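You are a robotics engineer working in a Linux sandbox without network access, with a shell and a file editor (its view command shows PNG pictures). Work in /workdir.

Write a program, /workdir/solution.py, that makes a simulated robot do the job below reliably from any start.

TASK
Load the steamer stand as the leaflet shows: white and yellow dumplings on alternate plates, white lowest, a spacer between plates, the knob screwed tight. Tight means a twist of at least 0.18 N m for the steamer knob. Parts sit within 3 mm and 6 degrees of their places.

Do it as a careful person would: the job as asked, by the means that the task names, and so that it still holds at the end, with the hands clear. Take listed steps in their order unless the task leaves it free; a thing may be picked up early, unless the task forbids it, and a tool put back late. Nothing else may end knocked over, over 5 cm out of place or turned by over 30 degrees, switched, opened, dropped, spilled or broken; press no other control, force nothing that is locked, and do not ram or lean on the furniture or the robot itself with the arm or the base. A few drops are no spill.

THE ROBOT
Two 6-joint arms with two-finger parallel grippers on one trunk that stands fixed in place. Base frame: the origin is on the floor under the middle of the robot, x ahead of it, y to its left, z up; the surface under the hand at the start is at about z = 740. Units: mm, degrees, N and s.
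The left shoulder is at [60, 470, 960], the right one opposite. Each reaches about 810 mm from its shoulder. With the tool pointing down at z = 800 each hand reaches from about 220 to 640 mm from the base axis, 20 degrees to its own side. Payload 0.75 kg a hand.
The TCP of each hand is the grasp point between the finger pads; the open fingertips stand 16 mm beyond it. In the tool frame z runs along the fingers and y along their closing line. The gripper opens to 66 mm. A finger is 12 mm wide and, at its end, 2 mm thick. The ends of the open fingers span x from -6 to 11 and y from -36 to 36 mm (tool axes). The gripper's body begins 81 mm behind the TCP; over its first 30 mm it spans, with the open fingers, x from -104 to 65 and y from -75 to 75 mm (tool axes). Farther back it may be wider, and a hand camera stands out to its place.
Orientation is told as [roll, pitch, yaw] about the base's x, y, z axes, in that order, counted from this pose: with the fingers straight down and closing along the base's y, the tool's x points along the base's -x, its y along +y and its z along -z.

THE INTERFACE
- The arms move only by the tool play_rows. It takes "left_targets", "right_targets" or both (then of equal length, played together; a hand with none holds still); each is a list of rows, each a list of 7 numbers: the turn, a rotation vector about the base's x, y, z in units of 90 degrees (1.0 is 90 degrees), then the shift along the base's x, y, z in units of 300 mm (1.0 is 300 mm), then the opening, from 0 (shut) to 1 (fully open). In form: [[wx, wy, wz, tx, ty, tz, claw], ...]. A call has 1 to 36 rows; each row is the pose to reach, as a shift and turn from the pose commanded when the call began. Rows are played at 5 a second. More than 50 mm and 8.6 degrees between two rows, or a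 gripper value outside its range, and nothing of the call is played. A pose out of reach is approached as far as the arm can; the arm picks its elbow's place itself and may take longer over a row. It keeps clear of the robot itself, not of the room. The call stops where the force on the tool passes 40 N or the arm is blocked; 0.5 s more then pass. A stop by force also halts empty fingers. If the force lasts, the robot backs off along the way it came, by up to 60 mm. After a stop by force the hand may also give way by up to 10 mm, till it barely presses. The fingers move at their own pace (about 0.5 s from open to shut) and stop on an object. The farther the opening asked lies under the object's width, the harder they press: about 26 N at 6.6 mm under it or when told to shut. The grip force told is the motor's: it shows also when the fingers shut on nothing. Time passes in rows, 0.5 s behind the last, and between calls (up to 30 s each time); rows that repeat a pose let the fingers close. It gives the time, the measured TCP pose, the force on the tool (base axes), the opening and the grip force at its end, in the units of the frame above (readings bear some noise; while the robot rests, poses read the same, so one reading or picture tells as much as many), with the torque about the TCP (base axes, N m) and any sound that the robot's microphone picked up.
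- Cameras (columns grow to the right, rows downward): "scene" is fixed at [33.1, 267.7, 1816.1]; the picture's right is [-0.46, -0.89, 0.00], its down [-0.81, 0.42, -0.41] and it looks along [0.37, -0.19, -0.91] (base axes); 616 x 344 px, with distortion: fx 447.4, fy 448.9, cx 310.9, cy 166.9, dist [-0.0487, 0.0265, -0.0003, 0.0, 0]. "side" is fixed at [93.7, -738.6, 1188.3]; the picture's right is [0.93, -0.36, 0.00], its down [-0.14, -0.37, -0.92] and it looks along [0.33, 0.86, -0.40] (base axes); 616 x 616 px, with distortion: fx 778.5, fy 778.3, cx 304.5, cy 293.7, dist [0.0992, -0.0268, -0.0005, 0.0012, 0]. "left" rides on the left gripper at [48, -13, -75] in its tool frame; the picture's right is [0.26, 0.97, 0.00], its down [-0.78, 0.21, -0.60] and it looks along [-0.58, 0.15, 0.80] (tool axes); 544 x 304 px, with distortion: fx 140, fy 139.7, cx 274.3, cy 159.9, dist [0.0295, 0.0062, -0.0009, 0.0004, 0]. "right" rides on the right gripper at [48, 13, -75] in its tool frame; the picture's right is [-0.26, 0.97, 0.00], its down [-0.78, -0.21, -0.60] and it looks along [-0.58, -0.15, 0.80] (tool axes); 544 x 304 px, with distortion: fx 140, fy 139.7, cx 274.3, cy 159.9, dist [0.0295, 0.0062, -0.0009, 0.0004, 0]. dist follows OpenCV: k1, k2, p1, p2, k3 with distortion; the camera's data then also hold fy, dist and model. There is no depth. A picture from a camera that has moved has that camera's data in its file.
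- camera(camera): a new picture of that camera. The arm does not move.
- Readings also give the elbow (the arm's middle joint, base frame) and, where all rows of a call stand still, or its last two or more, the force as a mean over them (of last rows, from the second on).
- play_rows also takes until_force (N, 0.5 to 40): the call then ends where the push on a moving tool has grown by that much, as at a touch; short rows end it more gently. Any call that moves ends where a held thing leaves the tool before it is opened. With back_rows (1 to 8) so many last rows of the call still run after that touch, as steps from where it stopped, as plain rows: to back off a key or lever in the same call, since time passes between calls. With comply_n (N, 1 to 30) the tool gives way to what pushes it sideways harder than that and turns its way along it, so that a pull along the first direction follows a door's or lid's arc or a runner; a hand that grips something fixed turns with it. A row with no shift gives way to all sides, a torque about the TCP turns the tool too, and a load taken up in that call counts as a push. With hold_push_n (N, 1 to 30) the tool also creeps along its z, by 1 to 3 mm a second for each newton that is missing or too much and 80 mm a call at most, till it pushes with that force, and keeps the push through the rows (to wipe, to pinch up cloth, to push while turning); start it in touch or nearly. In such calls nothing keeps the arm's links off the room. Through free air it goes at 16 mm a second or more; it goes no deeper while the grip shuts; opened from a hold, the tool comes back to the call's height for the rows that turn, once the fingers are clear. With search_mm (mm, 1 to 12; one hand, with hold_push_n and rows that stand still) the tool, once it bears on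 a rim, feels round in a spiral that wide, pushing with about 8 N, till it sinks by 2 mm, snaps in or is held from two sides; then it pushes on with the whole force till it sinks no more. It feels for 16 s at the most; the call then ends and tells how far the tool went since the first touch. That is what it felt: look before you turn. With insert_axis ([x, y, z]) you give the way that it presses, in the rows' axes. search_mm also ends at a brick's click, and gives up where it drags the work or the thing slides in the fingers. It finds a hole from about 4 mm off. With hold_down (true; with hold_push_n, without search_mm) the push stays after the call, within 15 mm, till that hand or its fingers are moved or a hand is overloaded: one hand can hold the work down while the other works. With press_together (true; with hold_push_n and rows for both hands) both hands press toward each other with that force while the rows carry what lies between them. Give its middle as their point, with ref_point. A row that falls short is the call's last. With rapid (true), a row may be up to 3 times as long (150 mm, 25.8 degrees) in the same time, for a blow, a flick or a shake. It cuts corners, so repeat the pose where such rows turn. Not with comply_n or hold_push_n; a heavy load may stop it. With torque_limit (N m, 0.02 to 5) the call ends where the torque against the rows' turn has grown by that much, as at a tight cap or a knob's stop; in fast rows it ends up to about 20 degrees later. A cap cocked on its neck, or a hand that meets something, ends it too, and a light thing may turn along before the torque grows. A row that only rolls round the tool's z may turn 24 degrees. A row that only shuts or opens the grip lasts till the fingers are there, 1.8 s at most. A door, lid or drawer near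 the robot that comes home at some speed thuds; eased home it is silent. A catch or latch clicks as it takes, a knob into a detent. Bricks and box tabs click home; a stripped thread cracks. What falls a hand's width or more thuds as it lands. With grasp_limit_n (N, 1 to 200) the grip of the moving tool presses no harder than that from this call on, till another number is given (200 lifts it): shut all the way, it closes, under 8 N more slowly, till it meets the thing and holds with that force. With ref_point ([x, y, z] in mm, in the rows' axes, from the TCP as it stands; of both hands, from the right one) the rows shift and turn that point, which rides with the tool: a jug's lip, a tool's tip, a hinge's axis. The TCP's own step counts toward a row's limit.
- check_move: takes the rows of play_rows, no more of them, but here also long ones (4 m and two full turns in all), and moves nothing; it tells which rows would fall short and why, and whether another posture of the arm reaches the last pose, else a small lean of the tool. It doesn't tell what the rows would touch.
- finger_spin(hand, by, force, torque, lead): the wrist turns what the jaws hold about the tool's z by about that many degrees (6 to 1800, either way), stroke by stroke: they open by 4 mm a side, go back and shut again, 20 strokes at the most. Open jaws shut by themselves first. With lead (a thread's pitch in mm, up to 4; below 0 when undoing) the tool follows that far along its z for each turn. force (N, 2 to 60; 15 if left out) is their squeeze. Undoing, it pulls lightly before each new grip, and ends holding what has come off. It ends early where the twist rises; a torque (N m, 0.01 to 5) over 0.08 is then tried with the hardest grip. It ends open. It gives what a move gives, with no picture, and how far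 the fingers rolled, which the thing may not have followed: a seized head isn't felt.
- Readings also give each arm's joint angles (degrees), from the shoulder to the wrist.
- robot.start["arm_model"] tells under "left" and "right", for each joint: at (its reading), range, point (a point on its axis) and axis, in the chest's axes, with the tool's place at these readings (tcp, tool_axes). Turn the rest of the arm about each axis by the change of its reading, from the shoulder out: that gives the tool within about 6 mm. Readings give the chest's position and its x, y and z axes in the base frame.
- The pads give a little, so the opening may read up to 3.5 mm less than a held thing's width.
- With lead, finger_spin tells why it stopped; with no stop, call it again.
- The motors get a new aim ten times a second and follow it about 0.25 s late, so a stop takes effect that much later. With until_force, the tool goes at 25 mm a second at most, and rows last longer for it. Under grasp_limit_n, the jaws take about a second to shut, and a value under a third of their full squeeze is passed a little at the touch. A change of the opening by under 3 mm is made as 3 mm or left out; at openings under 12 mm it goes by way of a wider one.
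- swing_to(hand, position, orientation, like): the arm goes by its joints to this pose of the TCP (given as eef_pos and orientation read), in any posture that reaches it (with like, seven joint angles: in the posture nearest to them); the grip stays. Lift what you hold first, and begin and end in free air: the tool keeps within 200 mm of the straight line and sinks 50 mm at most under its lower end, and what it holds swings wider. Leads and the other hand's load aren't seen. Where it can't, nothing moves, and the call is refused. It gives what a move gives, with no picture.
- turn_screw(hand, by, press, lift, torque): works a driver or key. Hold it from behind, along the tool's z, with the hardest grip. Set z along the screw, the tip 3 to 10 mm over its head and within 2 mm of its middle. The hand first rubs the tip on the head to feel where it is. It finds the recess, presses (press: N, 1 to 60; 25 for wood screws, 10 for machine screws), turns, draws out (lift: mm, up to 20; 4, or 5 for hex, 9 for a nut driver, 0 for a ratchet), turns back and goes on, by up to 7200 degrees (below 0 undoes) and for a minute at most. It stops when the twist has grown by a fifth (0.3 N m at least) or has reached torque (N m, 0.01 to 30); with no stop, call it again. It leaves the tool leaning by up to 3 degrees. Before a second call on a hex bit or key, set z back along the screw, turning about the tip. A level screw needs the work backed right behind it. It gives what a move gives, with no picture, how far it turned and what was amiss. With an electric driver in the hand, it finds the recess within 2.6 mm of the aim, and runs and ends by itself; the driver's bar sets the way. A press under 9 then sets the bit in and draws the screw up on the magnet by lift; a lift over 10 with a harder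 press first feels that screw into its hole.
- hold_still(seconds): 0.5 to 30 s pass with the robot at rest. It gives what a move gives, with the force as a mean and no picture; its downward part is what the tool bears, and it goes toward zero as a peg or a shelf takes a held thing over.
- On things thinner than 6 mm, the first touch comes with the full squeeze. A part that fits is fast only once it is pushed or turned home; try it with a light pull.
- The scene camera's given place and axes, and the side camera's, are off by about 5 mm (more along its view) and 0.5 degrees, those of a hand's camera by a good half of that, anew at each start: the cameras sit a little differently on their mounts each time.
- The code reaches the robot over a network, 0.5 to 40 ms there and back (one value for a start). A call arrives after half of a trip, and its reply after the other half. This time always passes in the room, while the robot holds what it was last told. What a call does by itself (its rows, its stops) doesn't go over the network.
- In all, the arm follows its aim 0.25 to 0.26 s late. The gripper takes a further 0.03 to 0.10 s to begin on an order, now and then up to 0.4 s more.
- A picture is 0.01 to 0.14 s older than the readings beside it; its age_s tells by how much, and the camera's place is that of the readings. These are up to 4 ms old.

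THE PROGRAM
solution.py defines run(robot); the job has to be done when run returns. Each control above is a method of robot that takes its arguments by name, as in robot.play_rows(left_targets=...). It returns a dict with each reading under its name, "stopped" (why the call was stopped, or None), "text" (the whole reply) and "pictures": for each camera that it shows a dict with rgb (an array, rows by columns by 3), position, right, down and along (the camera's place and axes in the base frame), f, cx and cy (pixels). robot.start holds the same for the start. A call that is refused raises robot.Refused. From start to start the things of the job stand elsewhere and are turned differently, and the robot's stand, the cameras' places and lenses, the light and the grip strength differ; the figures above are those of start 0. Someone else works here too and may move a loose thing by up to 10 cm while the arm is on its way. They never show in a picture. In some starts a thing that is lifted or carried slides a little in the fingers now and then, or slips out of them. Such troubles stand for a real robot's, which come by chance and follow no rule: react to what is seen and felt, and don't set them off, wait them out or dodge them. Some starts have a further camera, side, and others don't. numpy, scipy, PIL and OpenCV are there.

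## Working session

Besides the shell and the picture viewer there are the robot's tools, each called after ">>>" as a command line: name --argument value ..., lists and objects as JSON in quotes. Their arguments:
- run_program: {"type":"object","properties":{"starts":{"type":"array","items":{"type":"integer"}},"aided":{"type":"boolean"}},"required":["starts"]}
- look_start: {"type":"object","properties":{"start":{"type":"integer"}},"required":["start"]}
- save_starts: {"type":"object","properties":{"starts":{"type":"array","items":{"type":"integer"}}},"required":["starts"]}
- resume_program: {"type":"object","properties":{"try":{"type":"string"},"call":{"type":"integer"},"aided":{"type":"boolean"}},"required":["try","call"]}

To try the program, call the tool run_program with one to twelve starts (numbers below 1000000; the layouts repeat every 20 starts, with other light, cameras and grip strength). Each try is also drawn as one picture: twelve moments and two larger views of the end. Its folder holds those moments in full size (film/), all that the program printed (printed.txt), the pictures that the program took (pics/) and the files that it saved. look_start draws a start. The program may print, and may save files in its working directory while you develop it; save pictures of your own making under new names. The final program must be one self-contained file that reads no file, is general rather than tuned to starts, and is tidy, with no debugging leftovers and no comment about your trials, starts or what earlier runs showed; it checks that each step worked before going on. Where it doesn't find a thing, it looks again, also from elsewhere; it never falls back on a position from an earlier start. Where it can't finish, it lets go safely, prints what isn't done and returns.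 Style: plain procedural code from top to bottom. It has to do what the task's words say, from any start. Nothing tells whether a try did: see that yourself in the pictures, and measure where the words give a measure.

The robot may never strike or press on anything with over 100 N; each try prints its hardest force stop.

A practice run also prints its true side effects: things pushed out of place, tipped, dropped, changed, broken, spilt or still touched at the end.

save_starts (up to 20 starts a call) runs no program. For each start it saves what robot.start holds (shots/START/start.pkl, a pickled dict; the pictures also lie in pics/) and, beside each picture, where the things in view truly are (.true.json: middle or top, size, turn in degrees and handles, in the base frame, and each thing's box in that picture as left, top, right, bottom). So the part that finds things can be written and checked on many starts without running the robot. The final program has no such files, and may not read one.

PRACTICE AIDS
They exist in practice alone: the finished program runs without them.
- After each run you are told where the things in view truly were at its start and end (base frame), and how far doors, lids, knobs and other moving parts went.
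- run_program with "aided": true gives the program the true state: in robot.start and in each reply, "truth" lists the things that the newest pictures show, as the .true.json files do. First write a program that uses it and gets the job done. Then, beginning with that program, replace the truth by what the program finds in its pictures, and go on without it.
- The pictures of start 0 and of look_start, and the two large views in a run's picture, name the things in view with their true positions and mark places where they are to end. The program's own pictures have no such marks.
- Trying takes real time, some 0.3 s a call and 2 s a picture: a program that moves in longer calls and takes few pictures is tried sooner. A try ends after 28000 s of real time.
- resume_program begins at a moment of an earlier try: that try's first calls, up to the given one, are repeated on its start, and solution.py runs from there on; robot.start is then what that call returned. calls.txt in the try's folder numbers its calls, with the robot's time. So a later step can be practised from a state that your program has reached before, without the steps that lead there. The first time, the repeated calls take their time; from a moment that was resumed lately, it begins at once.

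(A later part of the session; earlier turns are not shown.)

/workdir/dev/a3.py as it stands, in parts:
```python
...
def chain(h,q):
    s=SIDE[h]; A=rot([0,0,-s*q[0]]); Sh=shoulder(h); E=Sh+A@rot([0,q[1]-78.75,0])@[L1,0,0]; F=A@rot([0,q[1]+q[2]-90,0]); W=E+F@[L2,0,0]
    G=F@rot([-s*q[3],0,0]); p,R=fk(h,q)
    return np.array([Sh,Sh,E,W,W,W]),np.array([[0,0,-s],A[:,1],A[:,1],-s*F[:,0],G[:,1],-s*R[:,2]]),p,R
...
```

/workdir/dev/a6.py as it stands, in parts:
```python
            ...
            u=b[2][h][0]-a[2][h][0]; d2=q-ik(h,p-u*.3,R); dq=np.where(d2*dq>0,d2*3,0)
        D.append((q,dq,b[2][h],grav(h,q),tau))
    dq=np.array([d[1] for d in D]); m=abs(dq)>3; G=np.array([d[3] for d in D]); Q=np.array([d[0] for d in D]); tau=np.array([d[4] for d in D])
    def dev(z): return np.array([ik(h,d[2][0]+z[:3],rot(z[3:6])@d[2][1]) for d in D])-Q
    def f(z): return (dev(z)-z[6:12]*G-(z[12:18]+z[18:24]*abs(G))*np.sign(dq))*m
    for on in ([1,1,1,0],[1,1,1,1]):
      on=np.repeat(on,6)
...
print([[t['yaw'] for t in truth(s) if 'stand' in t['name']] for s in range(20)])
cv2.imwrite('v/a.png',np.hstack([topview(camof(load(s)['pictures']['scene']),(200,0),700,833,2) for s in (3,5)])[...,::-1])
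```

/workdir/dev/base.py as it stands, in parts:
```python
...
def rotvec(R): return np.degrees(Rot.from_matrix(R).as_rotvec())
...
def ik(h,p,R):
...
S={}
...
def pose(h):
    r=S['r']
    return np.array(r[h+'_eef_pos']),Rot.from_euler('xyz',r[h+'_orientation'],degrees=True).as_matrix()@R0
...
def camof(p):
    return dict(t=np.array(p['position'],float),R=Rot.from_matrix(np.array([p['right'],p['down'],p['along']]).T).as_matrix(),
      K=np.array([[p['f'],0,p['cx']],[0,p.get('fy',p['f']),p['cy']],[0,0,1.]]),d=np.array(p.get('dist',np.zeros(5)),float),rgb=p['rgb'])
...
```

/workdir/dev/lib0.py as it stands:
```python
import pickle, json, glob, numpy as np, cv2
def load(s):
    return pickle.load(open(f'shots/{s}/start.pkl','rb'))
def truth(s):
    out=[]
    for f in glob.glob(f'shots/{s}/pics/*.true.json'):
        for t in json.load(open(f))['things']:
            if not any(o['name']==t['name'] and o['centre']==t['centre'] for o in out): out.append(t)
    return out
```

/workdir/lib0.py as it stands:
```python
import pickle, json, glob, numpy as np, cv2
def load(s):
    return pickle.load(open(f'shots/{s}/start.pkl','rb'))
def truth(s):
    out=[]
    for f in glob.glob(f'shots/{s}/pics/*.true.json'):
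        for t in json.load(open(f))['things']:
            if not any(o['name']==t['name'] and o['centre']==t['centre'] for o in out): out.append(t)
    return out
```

View /workdir/v/a.png

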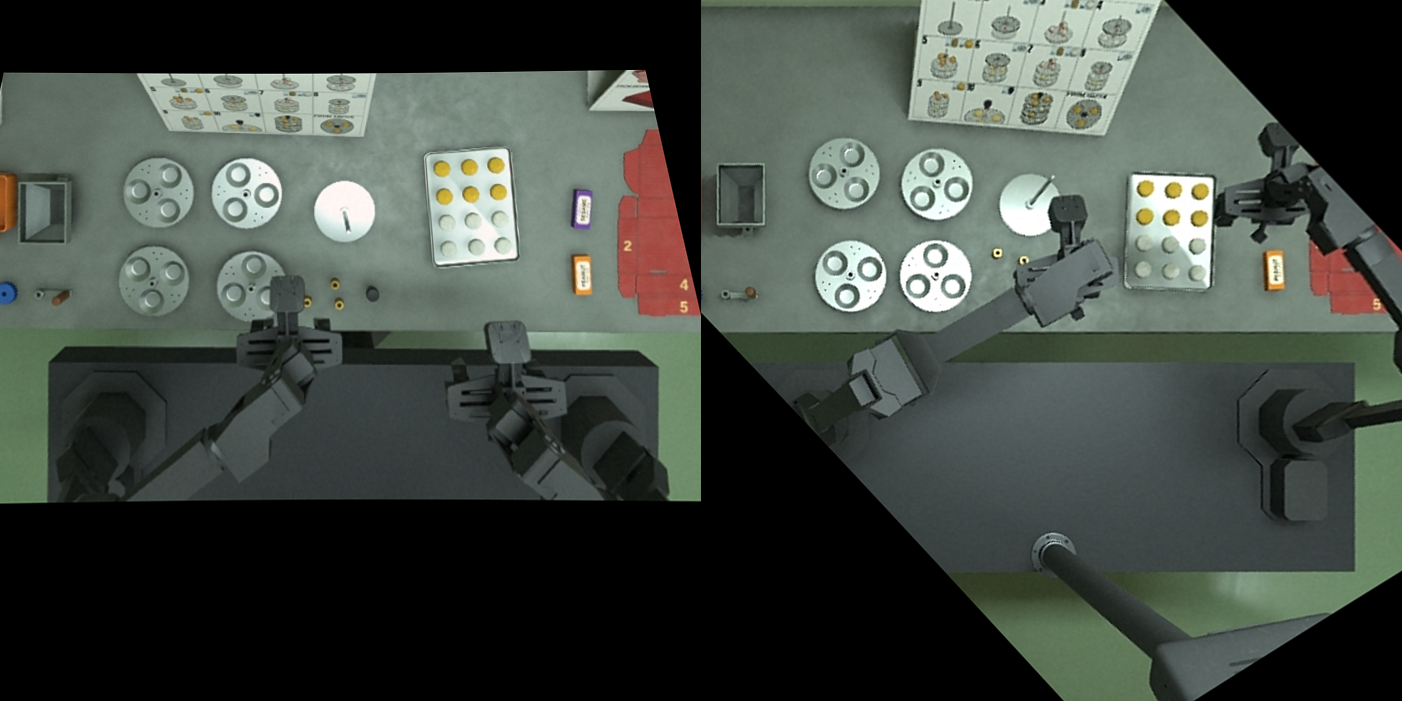

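```bash
cd /workdir; cat > dev/a7.py <<'E'
from a3 import *
np.set_printoptions(precision=1)
L=pickle.load(open('runs/004_start0/log.pkl','rb'))
h='left'; n=0
for a,b in zip(L[1:],L[2:]):
    if b[0]!='' or np.allclose(a[2][h][0],b[2][h][0]): continue
    S['r']=a[1]; qp=ik(h,*pose(h)); S['r']=b[1]; q=ik(h,*pose(h))
    P,A,p,R=chain(h,q); F=np.array(b[1][h+'_contact_force']); M=np.array(b[1][h+'_ft_torque'])
    tau=np.array([A[j]@(np.cross((p-P[j])/1000,F)+M) for j in range(6)])
    c=b[2][h]; n+=1
    if n<34: print((q-qp).astype(int),p-c[0],rotvec(R@c[1].T),ik(h,c[0]+[0,0,8.5],c[1])-q,tau.round(1))
E
python3 dev/a7.py
```

```text
[ 0  0  1  0 -2  0] [ 0.9 -0.4  6.5] [-0.4 -0.3  0. ] [ 0.1  0.1 -0.6 -0.   0.9  0.1] [-0.1 -1.7 -2.1 -0.1 -0.5  0. ]
[ -16  -14   20    0   -3 -212] [ 0.8 -1.9 -1.9] [2.3 2.2 0.1] [-0.6 -2.7  1.1  0.6 -1.5 -0.8] [ 0.4 -0.1 -4.   0.3 -2.4  0. ]
[  0   2   9   0 -13   0] [-0.2 -0.2  7.8] [ 1.3  0.8 -0. ] [-0.4 -0.9  1.   0.6 -1.4 -0.6] [-0.1 -1.4 -1.5 -0.   0.   0. ]
[ 0 -2 -8  0 13  0] [-1.1 -0.2 -7.4] [2.5 2.5 0. ] [-0.5 -2.7  0.   0.6 -0.8 -0.6] [-0.2  2.2  1.4 -0.  -0.6  0. ]
[ 22  27 -40 -14  -1  34] [-2.4  3.1  0.1] [2.1 1.7 0.3] [ 0.1 -1.3  0.8 -0.4 -2.2  0.4] [-1.1  2.   5.2  0.3  3.9  0. ]
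[ 0  1  6  0 -8  2] [-1.  -1.2  4.8] [1.5 1.3 0.3] [-0.1 -1.6  2.3 -0.5 -2.6  0.4] [-0.  -2.8 -2.3 -0.3 -0.4  0. ]
[ 0  0 -7  0  8 -2] [ -1.4   0.5 -13. ] [3.1 2.  0.3] [-0.1 -2.8  1.  -0.  -1.9  0.1] [-0.   3.   3.   0.3  1.1 -0. ]
[-46 -33  46  -1 -11   5] [ 0.7 -2.3 -4.7] [ 0.5  3.3 -0.1] [-0.3 -2.7  0.9 -0.3 -1.5  0.4] [ 0.8  0.  -3.8 -0.2 -2.3 -0. ]
[  0   4  10  -3 -15   6] [ 0.  -0.6  8.3] [0.  1.6 0.6] [ 0.  -0.9  1.4 -0.9 -2.1  0.6] [-0.3 -1.2 -1.3 -0.3  0.1  0. ]
[ 0 -4 -9  3 15 -6] [-0.8 -0.1 -7.1] [0.5 3.6 0.3] [ 0.  -2.8  0.5 -0.3 -1.4  0.2] [ 0.2  2.5  1.8  0.4 -0.3  0. ]
[ -3 -12   8  17  13   9] [ 1.9 -0.2  3.5] [ 0.3  2.2 -0.2] [ 0.  -2.1  0.9 -0.  -1.   0.2] [ 0.2 -0.1 -3.5  0.  -2.5 -0. ]
[  0  15  19   0 -35   0] [-0.1  0.4  8.5] [-0.   1.3  0. ] [ 0.2 -0.7  0.8 -0.2 -1.4  0.4] [ 0.  -1.4 -1.7 -0.1 -0.1 -0.1]
[  0 -15 -17   0  34   0] [-1.9  0.4 -3.2] [-0.   3.1 -0.2] [ 0.4 -2.2 -0.4 -0.4 -0.5  0.7] [ 0.2  1.8  1.8  0.2 -0.5  0. ]
[ 69  11  -4 -39 -30   0] [2.  6.8 1.3] [1.8 0.9 1.4] [ 0.5 -0.5 -0.1 -1.1 -1.5  0.4] [-0.9 -0.4  2.8  0.6  2.1  0.1]
[ 0  3  3 -4 -5  6] [0.6 1.6 7.2] [1.2 0.6 0.8] [ 0.1 -0.5  0.8 -1.4 -1.5  1.2] [ 0.1 -2.2 -2.2 -0.4 -0.1  0.1]
[ 0 -1 -3  4  5 -6] [ -0.2   2.7 -10.4] [3.3 1.  0.6] [ 0.  -2.3 -0.1 -0.7 -1.   0.3] [-0.3  2.7  2.1  0.3 -0.1 -0.1]
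[-11  34 -51   0  33  17] [-3.   0.9  1.4] [1.6 1.5 0.1] [-0.1 -1.   0.7 -0.9 -1.4  1. ] [-2.2  1.1  4.3  0.6  3.4 -0. ]
[ 0  2  6  0 -6  6] [-2.1  0.4  4.5] [1.2 1.5 0.8] [ 0.  -1.2  1.7 -1.3 -2.   1.1] [-0.  -2.2 -1.5 -0.5  0.1  0. ]
[ 0  0 -6  0  6 -5] [ -0.   -0.3 -16.7] [3.  2.1 0.5] [ 0.2 -3.2  1.  -0.8 -1.3  0.7] [-0.2  2.8  2.2  0.7  0.3 -0. ]
[-10 -14  16  20   5  16] [ 3.6 -3.5 -8.3] [ 1.9  2.  -0.3] [ 0.3 -3.1  1.4 -0.5 -0.6  1. ] [ 1.3 -0.3 -4.2 -0.2 -3.4  0. ]
[ 0  0  8  0 -8  3] [-0.2  0.4  5.3] [0.4 1.5 0.2] [ 0.4 -0.8  0.8 -1.  -0.9  0.9] [ 0.3 -1.9 -1.8 -0.1 -0.1  0. ]
[ 0  0 -6  0  8 -2] [  0.1   0.5 -13. ] [2.4 2.7 0.1] [ 0.4 -2.8  0.  -0.8 -0.5  0.6] [ 0.6  3.2  2.   0.7 -0.5  0.1]
[ -2 -43  46   0  -6  -5] [ 0.7 -2.9  4.6] [1.2 2.  0.6] [ 0.5 -2.3  1.1 -1.  -0.9  0.4] [ 0.6 -0.1 -3.  -0.1 -1.4  0. ]
[  0  18  19  -8 -37  17] [ 1.4 -0.9  9.9] [0.2 1.2 0.6] [ 0.9 -0.4  1.1 -1.8 -1.   2.1] [-0.1 -1.4 -1.7 -0.3  0.2  0.1]
[  0 -18 -18   8  36 -17] [ 0.1  0.6 -1.6] [1.5 2.1 0.4] [ 0.8 -2.1 -0.3 -0.7  0.1  0.5] [ 0.1  1.3  1.6  0.4 -0.5  0. ]
[-31  14 -14   2   5  18] [-2.3 -1.3  6.2] [-0.6  1.6 -0.4] [ 0.3 -0.4  0.1 -1.  -0.6  1.2] [-0.3  0.7  3.5  0.5  1.4  0. ]
[  0  15  16  -3 -30  11] [-0.6  0.9  9.9] [-0.9  1.2  0.4] [ 1.   0.   0.6 -1.7 -0.9  2.2] [ 0.1 -1.4 -1.5 -0.1  0.1  0. ]
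[  0 -14 -16   3  30 -10] [-0.1  0.6 -2.5] [-0.1  2.9  0.2] [ 0.8 -2.2 -0.  -1.  -0.2  1. ] [ 0.2  1.7  1.   0.3 -1.   0. ]
[-13   0  -1  17  -6  17] [-3.   0.7 -2.9] [-0.5  3.  -0.5] [ 0.6 -1.8 -0.5 -0.8 -0.7  1.3] [ 0.1  1.8  1.5 -0.1  0.1 -0.1]
[  0   7  14   0 -23   0] [-0.6  0.2  9. ] [-1.1  0.4 -0.1] [ 0.8  0.   0.1 -1.4 -0.4  1.6] [ 0.3 -1.6 -1.7  0.1  0.1 -0. ]
[  0  -6 -14   0  22   0] [ 0.2 -0.6 -5.1] [-1.1  2.5 -0.4] [ 0.8 -2.1 -0.5 -1.4  0.3  1.5] [ 0.1  1.9  1.4  0.  -0.5 -0. ]
[ 33   9  -9 -12  14   7] [-1.5  2.9  4.2] [-1.   1.   0.5] [ 1.   0.3 -1.  -1.2  0.8  0.8] [-0.4  0.7  3.6  0.3  1.5 -0. ]
[ 0  2  5  0 -8  1] [-0.3  0.8  8.7] [-0.9  1.1  0.1] [ 0.8  0.1  0.1 -1.1 -0.1  1.3] [ 0.5 -1.4 -1.5  0.1  0.3 -0. ]
```

```bash
cd /workdir; sed -i 's/rot(z\[3:6\])@d\[2\]\[1\]/d[2][1]@rot(z[3:6])/; s/^        D.append((q,dq,b\[2\]\[h\],grav(h,q),tau))/            D.append((q,dq,b[2][h],grav(h,q),tau))/; /^print(\[\[t/d; /^cv2.imwrite/d; s/for on in (\[1,1,1,0\],\[1,1,1,1\])/for on in ([1,1,1,0],)/; /tau+/d' dev/a6.py
cat >> dev/a6.py <<'E'
    e=dev(s.x)
    for i in range(0,30): print(np.sign(dq[i]*m[i]).astype(int),e[i],G[i,1:5],tau[i].round(1))
E
python3 dev/a6.py 2>/dev/null | sed 's/np.float64//g' | awk 'NR<=44'
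```

```text
left 61
[[ 0.68  0.19  8.09  1.04 -0.8  -0.04]
 [-0.   -0.17 -0.11 -0.59 -0.04 -5.5 ]
 [ 0.    0.9   0.44  0.21  0.32  0.19]
 [ 0.    0.    0.    0.    0.    0.  ]]
res [(nan), (0.168), (0.258), (0.158), (0.182), (0.162)]
grav [ 0.    5.15  3.41  0.07 -0.12  0.  ] [0.   1.4  0.46 0.17 0.17 0.  ]
[0 0 0 0 0 0] [-0.03 -0.71  0.73  0.01 -0.83  0.01] [6.81 3.9  0.06 0.05] [-0.1 -1.7 -2.1 -0.1 -0.5  0. ]
[ 0  1  1  0 -1  0] [-0.06 -0.1   0.07 -0.14 -0.24  0.08] [ 5.06  3.44 -0.02 -0.1 ] [-0.1 -1.4 -1.5 -0.   0.   0. ]
[ 0 -1 -1  0  1  0] [-0.15 -1.9  -0.8  -0.12  0.32 -0.14] [ 5.01  3.64 -0.02 -0.13] [-0.2  2.2  1.4 -0.  -0.6  0. ]
[ 0  0  1  0 -1  0] [-0.14 -0.6   0.51 -0.3  -0.54  0.15] [8.27 3.91 0.15 0.08] [-0.  -2.8 -2.3 -0.3 -0.4  0. ]
[ 0  0 -1  0  1  0] [-0.17 -1.66 -1.    0.04  0.22 -0.16] [8.3  3.93 0.15 0.06] [-0.   3.   3.   0.3  1.1 -0. ]
[ 0  1  1 -1 -1  1] [-0.04 -0.08  0.26 -0.39 -0.54  0.14] [4.84 3.44 0.13 0.06] [-0.3 -1.2 -1.3 -0.3  0.1  0. ]
[ 0 -1 -1  0  1 -1] [-0.03 -1.83 -0.65 -0.09  0.09  0.01] [4.69 3.79 0.15 0.05] [ 0.2  2.5  1.8  0.4 -0.3  0. ]
[ 0  1  1  0 -1  0] [-0.14  0.21 -0.15  0.3  -0.05 -0.33] [ 3.86  2.62 -0.06 -0.05] [ 0.  -1.4 -1.7 -0.1 -0.1 -0.1]
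[ 0 -1 -1  0  1  0] [ 0.01 -1.17 -1.18 -0.05  0.55  0.28] [ 3.2   3.69 -0.08 -0.07] [ 0.2  1.8  1.8  0.2 -0.5  0. ]
[ 0  1  1 -1 -1  1] [ 0.13  0.1  -0.17 -0.37  0.    0.27] [4.88 3.72 0.29 0.1 ] [ 0.1 -2.2 -2.2 -0.4 -0.1  0.1]
[ 0  0 -1  1  1 -1] [ 0.05 -1.67 -1.15  0.03  0.51 -0.24] [4.86 3.83 0.31 0.12] [-0.3  2.7  2.1  0.3 -0.1 -0.1]
[ 0  0  1  0 -1  1] [-0.22 -0.38  0.07 -0.29 -0.56  0.1 ] [ 8.5   3.8   0.42 -0.04] [-0.  -2.2 -1.5 -0.5  0.1  0. ]
[ 0  0 -1  0  1 -1] [-0.09 -2.25 -0.81  0.05  0.32 -0.11] [ 8.56  3.85  0.43 -0.02] [-0.2  2.8  2.2  0.7  0.3 -0. ]
[ 0  0  1  0 -1  0] [-0.09 -0.27 -0.17  0.02  0.02  0.11] [ 7.01  3.65  0.17 -0.07] [ 0.3 -1.9 -1.8 -0.1 -0.1  0. ]
[ 0  0 -1  0  1  0] [-0.12 -2.19 -1.    0.18  0.52  0.02] [ 7.06  3.73  0.17 -0.09] [ 0.6  3.2  2.   0.7 -0.5  0.1]
[ 0  1  1 -1 -1  1] [-0.1   0.11  0.39 -0.16 -0.55 -0.02] [ 3.06  2.39  0.11 -0.09] [-0.1 -1.4 -1.7 -0.3  0.2  0.1]
[ 0 -1 -1  0  1 -1] [-0.2  -1.39 -0.96  0.2   0.64 -0.44] [ 2.21  3.7   0.18 -0.06] [ 0.1  1.3  1.6  0.4 -0.5  0. ]
[ 0  1  1 -1 -1  1] [ 0.13  0.33  0.01 -0.3  -0.55  0.52] [ 4.53  2.59  0.11 -0.13] [ 0.1 -1.4 -1.5 -0.1  0.1  0. ]
[ 0 -1 -1  0  1 -1] [-0.02 -1.67 -0.61  0.06  0.18  0.15] [ 3.95  3.61  0.15 -0.12] [ 0.2  1.7  1.   0.3 -1.   0. ]
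[ 0  1  1  0 -1  0] [-0.14  0.26 -0.1   0.21 -0.26 -0.15] [ 4.3   3.24 -0.06  0.05] [ 0.3 -1.6 -1.7  0.1  0.1 -0. ]
[ 0 -1 -1  0  1  0] [-0.13 -1.88 -0.68 -0.05  0.39  0.3 ] [ 4.06  3.78 -0.08  0.03] [ 0.1  1.9  1.4  0.  -0.5 -0. ]
[ 0  0  1  0 -1  0] [-0.    0.13 -0.07 -0.05 -0.23  0.41] [ 5.08  3.44  0.09 -0.16] [ 0.5 -1.4 -1.5  0.1  0.3 -0. ]
[ 0  0 -1  0  1  0] [-0.08 -1.89 -0.55 -0.04  0.1  -0.01] [ 5.11  3.56  0.1  -0.18] [ 0.3  2.   1.2  0.5 -0.9  0.1]
[ 0  1  1 -1 -1  1] [ 0.18  0.09 -0.26 -0.04  0.33 -0.13] [ 5.04  2.19  0.23 -0.36] [ 0.2 -1.3 -1.3 -0.4  0.4 -0. ]
[ 0 -1 -1  0  1 -1] [-0.06 -1.51 -0.88 -0.09  0.49 -0.38] [ 4.34  3.32  0.33 -0.3 ] [-0.2  1.6  1.1  0.3 -1.1  0. ]
[ 0  0  1  0 -1  0] [-0.21 -0.38  0.37  0.17 -0.48 -0.17] [ 5.89  3.53  0.09 -0.16] [-0.3 -1.6 -1.3 -0.4  0.4 -0. ]
[ 0  0 -1  0  1  0] [-0.28 -2.12 -0.45  0.12  0.07 -0.55] [ 5.94  3.58  0.1  -0.19] [-0.3  2.   1.7  0.1 -0.4  0. ]
[ 0  1  1 -1 -1  1] [-0.02  0.26  0.41 -0.65 -0.72  0.44] [ 4.72  2.08  0.22 -0.36] [-0.1 -1.2 -0.9 -0.4  0.7  0. ]
[ 0 -1 -1  0  1 -1] [-0.15 -1.46 -0.76 -0.16  0.18 -0.27] [ 3.9   3.32  0.34 -0.29] [ 0.4  1.4  1.   0.7 -1.   0. ]
[ 0  1  1  0 -1  1] [-0.02 -0.14  0.02  0.15 -0.15 -0.05] [ 6.28  2.87  0.21 -0.39] [-0.1 -1.3 -0.7 -0.6  0.7 -0.1]
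right 54
[[-6.47  2.48  9.57  0.64  1.09 -2.53]
 [-0.   -0.22  0.01 -0.35 -1.25  2.86]
 [ 0.    0.88  0.49  0.18  0.32  0.21]
 [ 0.    0.    0.    0.    0.    0.  ]]
res [(nan), (0.273), (0.312), (0.274), (0.322), (0.377)]
grav [0.   7.08 3.79 0.03 0.05 0.  ] [0.   1.3  0.24 0.23 0.15 0.  ]
```

```bash
cd /workdir; mkdir -p src; cat > src/p0_head.py <<'E'
"""Load the dumpling steamer as its leaflet shows.

The arms first calibrate themselves on the plates. Every part is then found in
a hand camera, taken, measured in the fingers, put in its place and looked at
again. Lengths are in mm, angles in degrees, poses are 4 x 4 matrices in the
base frame, and the pose of a part is that of the middle of its foot.
"""
import cv2
import numpy as np
from scipy.ndimage import map_coordinates, maximum_filter
from scipy.spatial.transform import Rotation

# The robot.
HANDS = ("left", "right")
SIDE = {"left": 1, "right": -1}
OTHER = {"left": "right", "right": "left"}
UPPER_ARM, FOREARM, WRIST_TO_TCP = 305.9, 300.0, 199.7
FULL_OPENING = 66.0
JOINT_LOW = np.array([-120, -70, 26, -165, 14, -170])
JOINT_HIGH = np.array([120, 64, 166, 165, 120, 170])
DEAD_BAND = np.array([0.14, 1.08, 0.5, 0.3, 0.36, 0.3])
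PLATFORM_EDGE, PLATFORM_TOP = 177.0, 835.0

# The parts. A profile lists (radius, height) from the foot to the top.
TABLE = 740.0
TRAY_FLOOR = 3.6
PLATE_FLAT, PLATE_TOP, PLATE_RADIUS = 15.0, 29.0, 75.5
WELL_OFFSET, WELL_RADIUS, WELL_FLOOR = 43.0, 26.6, 6.5
ROD_TOP = 173.0
DUMPLING = [(10, 0), (14.5, 4), (16.6, 10), (16.4, 16), (12.5, 22), (5, 27), (2.5, 29), (1, 31)]
PROFILE = {
    "stand": [(66, 0), (66, 6), (10, 6), (10, 14), (4, 14), (4, 165), (3.2, 165), (3.2, ROD_TOP)],
    "spacer": [(9, 0), (9, 20)],
    "knob": [(9, 0), (9, 11), (13.5, 21), (13.5, 32), (12.5, 33)],
    "white": DUMPLING,
    "yellow": DUMPLING,
}
UP = np.array([0.0, 0.0, 1.0])

# What is known at the moment: the robot, its arms, the calibration, the parts.
STATE = {}


E
cat > src/p1_geom.py <<'E'
# ---------------------------------------------------------------- geometry

def turn(vector):
    return Rotation.from_rotvec(np.array(vector, float), degrees=True).as_matrix()


def turn_vector(matrix):
    return Rotation.from_matrix(matrix).as_rotvec(degrees=True)


def about(axis, angle):
    """Rotation matrices about the x (0), y (1) or z (2) axis."""
    angle = np.radians(angle)
    i, j = (axis + 1) % 3, (axis + 2) % 3
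    matrix = np.zeros(np.shape(angle) + (3, 3))
    matrix[..., axis, axis] = 1
    matrix[..., i, i] = matrix[..., j, j] = np.cos(angle)
    matrix[..., j, i] = np.sin(angle)
    matrix[..., i, j] = -np.sin(angle)
    return matrix


def frame(position, rotation=np.eye(3)):
    position = np.asarray(position, float)
    pose = np.zeros(np.broadcast_shapes(position.shape[:-1], rotation.shape[:-2]) + (4, 4))
    pose[..., :3, :3] = rotation
    pose[..., :3, 3] = position
    pose[..., 3, 3] = 1
    return pose


def apply(pose, points):
    return np.asarray(points, float) @ pose[:3, :3].T + pose[:3, 3]


def shifted(pose, shift):
    return frame(pose[..., :3, 3] + shift, pose[..., :3, :3])


def nudged(pose, change):
    """The pose shifted by change[:3] and turned about its origin by change[3:6]."""
    return frame(pose[:3, 3] + change[:3], turn(change[3:6]) @ pose[:3, :3])


def length(vectors):
    return np.linalg.norm(vectors, axis=-1)


def unit(vectors):
    return vectors / (length(vectors)[..., None] + 1e-12)


def bearing(vector):
    return np.degrees(np.arctan2(vector[..., 1], vector[..., 0]))


def toward(angle):
    return about(2, angle)[..., 0]


def wrapped(angle, period=360):
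    return (angle + period / 2) % period - period / 2


def lean(pose):
    return np.degrees(np.arccos(np.clip(pose[2, 2], -1, 1)))


def apart(pose, other):
    """Level distance between two poses."""
    return length(pose[..., :2, 3] - other[..., :2, 3])


def grid(reach, step):
    """A square of level shifts, as rows by columns by 3."""
    ticks = np.arange(-(reach // step), reach // step + 1) * step
    return np.stack(np.meshgrid(ticks, ticks, [0.0], indexing="ij"), -1)[:, :, 0]


# -------------------------------------------------------------- kinematics

def shoulder(hand):
    return np.array([60.0, 470.0 * SIDE[hand], 960.0])


def elbow(hand, joints):
    upper_arm = about(2, -SIDE[hand] * joints[..., 0]) @ about(1, joints[..., 1] - 78.75)
    return shoulder(hand) + UPPER_ARM * upper_arm[..., 0]


def forward(hand, joints):
    """The tool pose that the robot reads at these joint angles."""
    side = SIDE[hand]
    forearm = about(2, -side * joints[..., 0]) @ about(1, joints[..., 1] + joints[..., 2] - 90)
    tool = (forearm @ about(0, -side * joints[..., 3]) @ about(1, joints[..., 4])
            @ about(0, -side * joints[..., 5]) @ about(1, 90))
    wrist = elbow(hand, joints) + FOREARM * forearm[..., 0]
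    return frame(wrist + WRIST_TO_TCP * tool[..., 2], tool)


def inverse(hand, pose):
    """Joint angles for a read tool pose; out of reach, the elbow comes out straight."""
    wrist = pose[..., :3, 3] - WRIST_TO_TCP * pose[..., :3, 2] - shoulder(hand)
    span = length(wrist)
    rise = np.degrees(np.arcsin(wrist[..., 2] / span))
    excess = UPPER_ARM ** 2 - FOREARM ** 2
    upper = rise + np.degrees(np.arccos(np.clip((span + excess / span) / 2 / UPPER_ARM, -1, 1)))
    lower = rise - np.degrees(np.arccos(np.clip((span - excess / span) / 2 / FOREARM, -1, 1)))
    rest = about(1, lower) @ about(2, -bearing(wrist)) @ pose[..., :3, :3] @ about(1, -90)
    twist = np.degrees(np.arctan2(rest[..., 1, 0], -rest[..., 2, 0]))
    bend = np.degrees(np.arccos(np.clip(rest[..., 0, 0], -1, 1)))
    roll = np.degrees(np.arctan2(rest[..., 0, 1], rest[..., 0, 2]))
    side = SIDE[hand]
    return np.stack([-side * bearing(wrist), 78.75 - upper, 11.25 + upper - lower,
                     -side * twist, bend, -side * roll], -1)


def base_error(hand, errors):
    return nudged(frame(shoulder(hand)), errors[12:18]) @ frame(-shoulder(hand))


def tool_pose(hand, joints=None):
    """Where the tool truly is, at these joint readings or at the present ones."""
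    errors = STATE["errors"][hand]
    joints = STATE[hand]["joints"] if joints is None else joints
    return base_error(hand, errors) @ forward(hand, joints + errors[:6])


def joints_for(hand, pose):
    """The joint readings at which the tool truly has this pose."""
    errors = STATE["errors"][hand]
    return inverse(hand, np.linalg.inv(base_error(hand, errors)) @ pose) - errors[:6]


def joint_margin(joints):
    return np.minimum(joints - JOINT_LOW, JOINT_HIGH - joints).min(-1)


def attitude(heading, tilt):
    """Tool axes with the camera's side facing heading and the fingers leaning that way."""
    return about(2, heading) @ about(1, -np.asarray(tilt)) @ about(0, 180)


def camera_pose(view, errors):
    """Where a camera truly was. The errors are those of joints, mount and arm base."""
    name = view["camera"]
    if name not in HANDS:
        return nudged(view["read"], errors)
    mount = view["mount"] @ nudged(np.eye(4), errors[6:12])
    return base_error(name, errors) @ forward(name, view["joints"] + errors[:6]) @ mount


E
cat > src/p2_vision.py <<'E'
# ---------------------------------------------------------------- pictures

def look(camera):
    """A new picture, with its camera's data and the channels that parts are found in."""
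    picture = STATE["robot"].camera(camera=camera)["pictures"][camera]
    axes = np.array([picture["right"], picture["down"], picture["along"]], float).T
    rgb = np.asarray(picture["rgb"], np.float32)
    view = {"camera": camera,
            "read": frame(picture["position"], turn(turn_vector(axes))),
            "focal": np.array([picture["f"], picture.get("fy", picture["f"])], float),
            "centre": np.array([picture["cx"], picture["cy"]], float),
            "distortion": np.array(picture.get("dist", np.zeros(5)), float),
            "free": np.pad(np.ones(np.subtract(rgb.shape[:2], 4), np.float32), 2)}
    if camera in HANDS:
        arm = STATE[camera]
        arm["mounts"].append(np.linalg.inv(forward(camera, arm["joints"])) @ view["read"])
        mount = np.median(arm["mounts"][:9], axis=0)
        view["mount"] = frame(mount[:3, 3], turn(turn_vector(mount[:3, :3])))
        view["joints"] = inverse(camera, view["read"] @ np.linalg.inv(view["mount"]))
    view["pose"] = camera_pose(view, STATE["errors"][camera])
    if camera in HANDS:
        hide_fingers(view)
    brightness = rgb.mean(2)
    plain = rgb[(brightness > 50) & (rgb.max(2) < 240) & (np.ptp(rgb, axis=2) < 0.35 * brightness)]
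    if len(plain) > 100:
        rgb = rgb / np.median(plain / plain.mean(1, keepdims=True), axis=0)
    view["rgb"] = rgb
    view["grey"] = cv2.GaussianBlur(16 * np.sqrt(brightness + 5), (0, 0), 0.6)
    gold = (np.minimum(rgb[..., 0], 1.4 * rgb[..., 1]) - rgb[..., 2]) / (rgb.max(2) + 30)
    view["gold"] = cv2.GaussianBlur(100 * gold, (0, 0), 0.6)
    return view


def project(view, points):
    local = (np.asarray(points, float) - view["pose"][:3, 3]) @ view["pose"][:3, :3]
    x, y = np.moveaxis(local[..., :2] / np.maximum(local[..., 2:], 1.0), -1, 0)
    k1, k2, p1, p2, k3 = view["distortion"]
    r2 = np.minimum(x * x + y * y, 6.0)
    gain = 1 + r2 * (k1 + r2 * (k2 + r2 * k3)) + np.clip(2 * (p1 * y + p2 * x), -0.1, 0.1)
    return np.stack([x * gain + p2 * r2, y * gain + p1 * r2], -1) * view["focal"] + view["centre"]


def sample(image, pixels):
    return map_coordinates(image, [pixels[..., 1], pixels[..., 0]], order=1)


def hide(view, points):
    """Leave the outline of these points out of all searches in this view."""
    pixels = np.clip(project(view, points), -3000, 3000).round().astype(np.int32)
    hull = cv2.convexHull(pixels)
    cv2.fillConvexPoly(view["free"], hull, 0)
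    cv2.polylines(view["free"], [hull], True, 0, 2)


def hide_fingers(view):
    hand = view["camera"]
    tool = tool_pose(hand, view["joints"])
    # Sections of a finger: z, its span in x, its span in y beyond the half opening.
    sections = [(16, (-4, 8.5), (0.5, 3)), (-12, (-14, 15), (1, 12)), (-38, (-23, 22), (2, 22)),
                (-47, (-27, 28), (2, 25)), (-58, (-27, 27), (3, 26)), (-76, (-17, 16), (3, 26))]
    for side in (-1, 1):
        corners = [[(x, side * (STATE[hand]["width"] / 2 + y), z) for x in xs for y in ys]
                   for z, xs, ys in sections]
        for lower, upper in zip(corners, corners[1:]):
            hide(view, apply(tool, lower + upper))


# ------------------------------------------------------ outlines of the parts

def ring(centre, radius, count):
    """Points of a level circle: rows of place, tangent and outward direction."""
    out = toward(np.arange(count) * 360 / count)
    return np.stack([np.add(centre, radius * out), np.cross(UP, out), out], 1)


def well_centres():
    return WELL_OFFSET * toward(np.array([0, 120, 240]))


def steam_holes():
    return np.array([radius * toward(middle + aside) + PLATE_FLAT * UP for middle in (60, 180, 300)
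                     for radius, aside in ((48, 0), (61, -8), (61, 8))])


def silhouette(profile, eye):
    """The visible outline of a turned solid, seen from eye in the solid's own frame."""
    corners = np.array([(0, profile[0][1]), *profile, (0, profile[-1][1])], float)
    normals = unit(np.diff(corners, axis=0)[:, ::-1] * [1, -1])
    pieces = []
    for i in range(1, len(corners) - 1):
        radius, height = corners[i]
        points = ring(height * UP, radius, int(np.clip(4 * radius, 20, 72)))
        sight = eye - points[:, 0]
        sight = np.stack([(sight * points[:, 2]).sum(1), sight[:, 2]], 1)
        pieces.append(points[(sight @ normals[i - 1] > 0) != (sight @ normals[i] > 0)])
        if normals[i, 0] < 0.05:
            continue
        cosine = (radius + (height - eye[2]) * normals[i, 1] / normals[i, 0]) / (length(eye[:2]) + 1e-6)
        if abs(cosine) < 1:
            for sign in (-1, 1):
                out = toward(bearing(eye) + sign * np.degrees(np.arccos(cosine)))
                start, end = [r * out + h * UP for r, h in corners[i:i + 2]]
                count = int(round(length(np.cross(end - start, unit(eye - start))) / 1.5))
                line = [[start + (end - start) * (k + 0.5) / count, unit(end - start), out]
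                        for k in range(count)]
                pieces.append(np.reshape(line, (-1, 3, 3)))
    points = np.concatenate(pieces)
    steps = np.arange(1.5, 30, 1.5)[:, None, None]
    ray = points[:, 0] + steps * unit(eye - points[:, 0])
    inside = np.interp(ray[..., 2], corners[1:-1, 1], corners[1:-1, 0], 0, 0) - length(ray[..., :2])
    return points[inside.max(0) < 0.15]


def outline(kind, pose, view):
    """Points on the edges that a part shows: places, pixels and outward normals in the picture."""
    if kind == "plate":
        points = np.concatenate([ring((PLATE_FLAT - 0.8) * UP, PLATE_RADIUS, 36)]
                                + [ring(c + PLATE_FLAT * UP, WELL_RADIUS, 30) for c in well_centres()])
    else:
        points = silhouette(PROFILE[kind], apply(np.linalg.inv(pose), view["pose"][:3, 3]))
    places = apply(pose, points[:, 0])
    pixels = project(view, places)
    along = project(view, places + 0.1 * points[:, 1] @ pose[:3, :3].T) - pixels
    out = project(view, places + 0.1 * points[:, 2] @ pose[:3, :3].T) - pixels
    normals = unit(along[:, ::-1] * [1, -1])
    return places, pixels, normals * np.where((normals * out).sum(1) < 0, -1, 1)[:, None]


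def edge_strength(view, kind, pixels, normals):
    """How sharply the picture changes across these points, in the way that this kind would."""
    image = view["gold" if kind in ("spacer", "yellow") else "grey"]
    step = sample(image, pixels - 0.7 * normals) - sample(image, pixels + 0.7 * normals)
    return step if kind in ("spacer", "yellow") else -step if kind == "knob" else abs(step)


def match(view, kind, pose, shifts, most=70):
    """From 0 to 1, how well the picture shows the part's outline at each of these shifts."""
    places, _, normals = outline(kind, pose, view)
    keep = np.unique(np.linspace(0, len(places) - 1, most).astype(int))
    pixels = project(view, places[keep] + shifts[..., None, :])
    across = np.maximum(edge_strength(view, kind, pixels, normals[keep]), 0)
    along = edge_strength(view, kind, pixels, normals[keep, ::-1] * [1, -1])
    free = sample(view["free"], pixels)
    noise = 6.0 if kind in ("spacer", "yellow", "knob") else 2.5
    votes = free * (across ** 2 - along ** 2) / (across ** 2 + along ** 2 + noise ** 2)
    return votes.sum(-1) / np.maximum(free.sum(-1), 0.55 * len(keep))


def pixel_slopes(view, places, origin):
    """How the pixels of these points move as their part shifts and turns: n by 2 by 6."""
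    moves = np.concatenate([np.broadcast_to(np.eye(3)[:, None], (3,) + places.shape),
                            np.radians(np.cross(np.eye(3)[:, None], places - origin))])
    return np.moveaxis(project(view, places + 0.01 * moves) - project(view, places), 0, -1) / 0.01


def edge_offsets(view, kind, pose, reach):
    """Equations from the edges found within reach of the outline, and how many were sought."""
    places, pixels, normals = outline(kind, pose, view)
    steps = np.arange(-reach, reach + 0.01, 0.1)
    probes = pixels[:, None] + steps[:, None] * normals[:, None]
    strength = edge_strength(view, kind, probes, normals[:, None])
    strength = cv2.GaussianBlur(strength, (13, 1), 3, borderType=cv2.BORDER_REPLICATE)
    peaks = np.zeros_like(strength)
    middle = strength[:, 1:-1]
    peaks[:, 1:-1] = middle * (middle >= strength[:, :-2]) * (middle >= strength[:, 2:])
    peaks *= (sample(view["free"], probes) > 0.99) * (1 - 0.6 * (steps / reach) ** 2)
    sought = sample(view["free"], pixels) > 0.99
    found = sought & (peaks.max(1) > 2.5)
    slopes = np.einsum("ni,nij->nj", normals, pixel_slopes(view, places, pose[:3, 3]))
    weights = np.minimum(peaks.max(1) / 10, 1)
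    rows = np.c_[slopes, np.ones(len(places)), steps[peaks.argmax(1)], weights]
    return rows[found], sought.sum()


def hole_offsets(view, pose, reach):
    """Equations from a plate's steam holes."""
    if "spots" not in view:
        view["spots"] = cv2.GaussianBlur(view["grey"], (0, 0), 2.0) - view["grey"]
    places = apply(pose, steam_holes())
    shifts = grid(reach + 0.5, 0.25)[..., :2].reshape(-1, 2)
    rows = []
    for pixel, slopes in zip(project(view, places), pixel_slopes(view, places, pose[:3, 3])):
        depth = sample(view["spots"], pixel + shifts)
        if depth.max() < 3 or sample(view["free"], pixel + shifts).min() < 0.99:
            continue
        core = np.maximum(depth - 0.6 * depth.max(), 0)
        core *= length(shifts - shifts[depth.argmax()]) < 2
        rows.append(np.c_[slopes, np.zeros(2), core @ shifts / core.sum(), np.full(2, 6.0)])
    return np.reshape(rows, (-1, 9))


def fit(views, kind, guess, spread, reaches=(3, 2, 1.5, 1.5)):
    """Fit a part's outline to the views; spread tells how far the guess may be off (6 values).

    Gives the pose, the share of the outline that was met, the number of points
    sought and the information matrix of the pose.
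    """
    prior = np.diag(1 / (np.append(spread, 0.3) + 1e-4) ** 2)
    change = np.zeros(7)
    for reach in reaches:
        pose = nudged(guess, change)
        found = [edge_offsets(view, kind, pose, reach) for view in views]
        edges = np.concatenate([rows for rows, _ in found])
        holes = [hole_offsets(view, pose, reach) for view in views if kind == "plate"]
        rows = np.concatenate([edges] + holes)
        slopes, offsets = rows[:, :7], rows[:, 7] + rows[:, :6] @ change[:6]
        for scale in (reach, reach / 2, reach / 3, reach / 4):
            weights = 2 * rows[:, 8] / (1 + ((offsets - slopes @ change) / scale) ** 2)
            information = slopes.T @ (slopes * weights[:, None])
            change = np.linalg.solve(information + prior, slopes.T @ (weights * offsets))
    sought = sum(count for _, count in found)
    met = (abs(offsets - slopes @ change)[:len(edges)] < 0.7).sum()
    swell = np.outer(information[6, :6], information[6, :6]) / (information + prior)[6, 6]
    return {"kind": kind, "pose": nudged(guess, change), "share": met / max(sought, 12),
            "sought": sought, "information": information[:6, :6] - swell}


E
cat > dev/off.py <<'E'
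"""offline helpers: load the sources, replay recorded pictures"""
import pickle, glob, numpy as np, cv2, types, json
np.set_printoptions(suppress=True,precision=2,linewidth=200)
for f in sorted(glob.glob('/workdir/src/p*.py')): exec(compile(open(f).read(),f,'exec'))
def fake_init():
    STATE.clear()
    STATE['errors']={'left':np.zeros(18),'right':np.zeros(18),'scene':np.zeros(6),'side':np.zeros(6)}
    for h in HANDS: STATE[h]={'mounts':[],'holds':None}
    STATE['parts']=[]; STATE['sightings']=[]; STATE['marks']=[]
def fake_look(r,cam):
    for h in HANDS:
        STATE[h]['joints']=inverse(h,frame(r[h+'_eef_pos'],Rotation.from_euler('xyz',r[h+'_orientation'],degrees=True).as_matrix()@about(1,180)))
        STATE[h]['width']=r[h+'_grip_width']
    STATE['robot']=types.SimpleNamespace(camera=lambda camera:r)
    v=look(cam); v['raw']=r['pictures'][cam]['rgb']; return v
def overlay(v,items,centre=None,half=40,size=400,gamma=.8):
    if centre is None: centre=outline(*items[0],v)[1].mean(0)
    Z=size/2/half; M=np.array([[1/Z,0,centre[0]-half],[0,1/Z,centre[1]-half]])
    im=cv2.warpAffine(v['raw'],M,(size,size),flags=cv2.INTER_CUBIC|cv2.WARP_INVERSE_MAP); im=(255*(im/255.)**gamma).astype(np.uint8)
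    fr=cv2.warpAffine(v['free'],M,(size,size),flags=cv2.INTER_LINEAR|cv2.WARP_INVERSE_MAP)
    im[fr<.5,2]=np.minimum(im[fr<.5,2].astype(int)+45,255)
    for k,p in items:
        for u in (outline(k,p,v)[1]-centre+half)*Z:
            if abs(u).max()<5000: cv2.circle(im,(int(round(u[0])),int(round(u[1]))),1,(255,0,0),-1)
    return im
def sheet(ims,n,name='v/a.png'):
    ims=list(ims)
    while len(ims)%n: ims.append(ims[0]*0)
    cv2.imwrite('/workdir/'+name,np.vstack([np.hstack(ims[i:i+n]) for i in range(0,len(ims),n)])[...,::-1])
E
cat > dev/b1.py <<'E'
from off import *
from scipy.optimize import least_squares
fake_init()
out,X,pl,geo=pickle.load(open('dev/a2.pkl','rb'))
V=[fake_look(r,h) for h,r,f in out]
for h in HANDS:
    D=[(v,shifted(nudged(v['read'],x),[0,0,PLATE_FLAT-14])) for v,x in zip(V,X) if v['camera']==h]
    def f(z):
        o=[]
        for v,T in D:
            C=camera_pose(v,z); o+=[C[:3,3]-T[:3,3],3*turn_vector(C[:3,:3]@T[:3,:3].T)]
        return np.r_[np.ravel(o),z*.2]
    STATE['errors'][h]=least_squares(f,np.zeros(18),loss='soft_l1',f_scale=.3).x; print(STATE['errors'][h])
pickle.dump(STATE['errors'],open('dev/err0.pkl','wb'))
L=pickle.load(open('runs/004_start0/log.pkl','rb'))
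V=[fake_look(r,t) for t,r,c in L if t in HANDS]
ims=[]
def near(P,n,lim=135):
    o=[]
    for v in sorted(V,key=lambda v:length(v['pose'][:3,3]-P)):
        u=project(v,P)
        if 30<u[0]<514 and 20<u[1] and sample(v['free'],u[None])[0]>.5: o.append(v)
    return o[:n]
PROFILE['hub']=[(9,28.9),(9,29)]; PROFILE['wb']=[(16,0),(16,.01)]; PROFILE['tip']=[(3.2,0),(3.2,.01)]; PROFILE['base']=[(66,0),(66,.01)]
for kind,P in [('spacer',(286,122,740)),('spacer',(308,-52,740)),('knob',(233,-46,740)),('yellow',(437,-223,744)),('white',(404,-151,744)),('stand',(384,64,740)),('hub',(457,266,740)),('hub',(258,474,740)),('wb',(309,275,746.5)),('tip',(384,64,913)),('base',(384,64,746))]:
    vs=near(np.array(P,float),14)
    f=fit(vs,kind,frame(P),[5,5,5,0,0,0]); print(kind,f['pose'][:3,3],f['share'],f['sought'])
    print('   single',np.std([fit([v],kind,f['pose'],[5,5,0,0,0,0])['pose'][:2,3] for v in vs],0))
    if kind in('spacer','knob','yellow','white','stand'): ims+=[overlay(v,[(kind,f['pose'])],half=25 if kind!='stand' else 90,size=300) for v in vs[:2]]
L=pickle.load(open('runs/003_start0/log.pkl','rb'))
for t,r,c in L:
    if t=='right': v=fake_look(r,t); print(r['right_grip_width']); ims.append(overlay(v,[],(285,170),100,300,.6))
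sheet(ims,4)
E
python3 dev/b1.py
```

```text
[-0.69 -0.38 -0.04  4.29  0.21 -2.34  1.07  1.8  -0.67  0.33 -0.2   0.42  0.57  3.5   0.62 -0.36  0.39  0.69]
[ 0.4   0.31  0.14 -2.11 -0.61 -0.21  1.21 -1.79  0.54  0.07  0.38 -1.22 -1.35  2.48  0.56 -0.47 -0.57  0.4 ]
spacer [285.08 122.04 743.8 ] 0.6757215619694398 589
   single [0.91 0.4 ]
spacer [307.76 -51.26 744.03] 0.7133105802047781 586
   single [0.57 0.81]
knob [234.06 -47.94 741.86] 0.7864293659621802 899
   single [0.6  0.74]
yellow [ 436.55 -223.14  745.88] 0.8103448275862069 986
   single [0.9 0.7]
white [ 403.32 -151.06  742.2 ] 0.78125 928
   single [0.65 0.79]
stand [384.45  63.37 742.89] 0.6124476987447699 1912
   single [0.59 1.31]
hub [457.77 265.17 739.87] 0.6008146639511202 491
   single [1.53 2.85]
hub [258.02 472.93 740.02] 0.5892857142857143 504
   single [1.28 1.81]
wb [309.22 275.36 747.8 ] 0.9260969976905312 866
   single [0.23 0.29]
tip [384.18  63.12 913.76] 0.525 280
   single [0.77 0.88]
base [384.32  63.44 748.5 ] 0.7827626918536009 847
   single [0.8  0.75]
0.0
18.1
33.0
65.9
```

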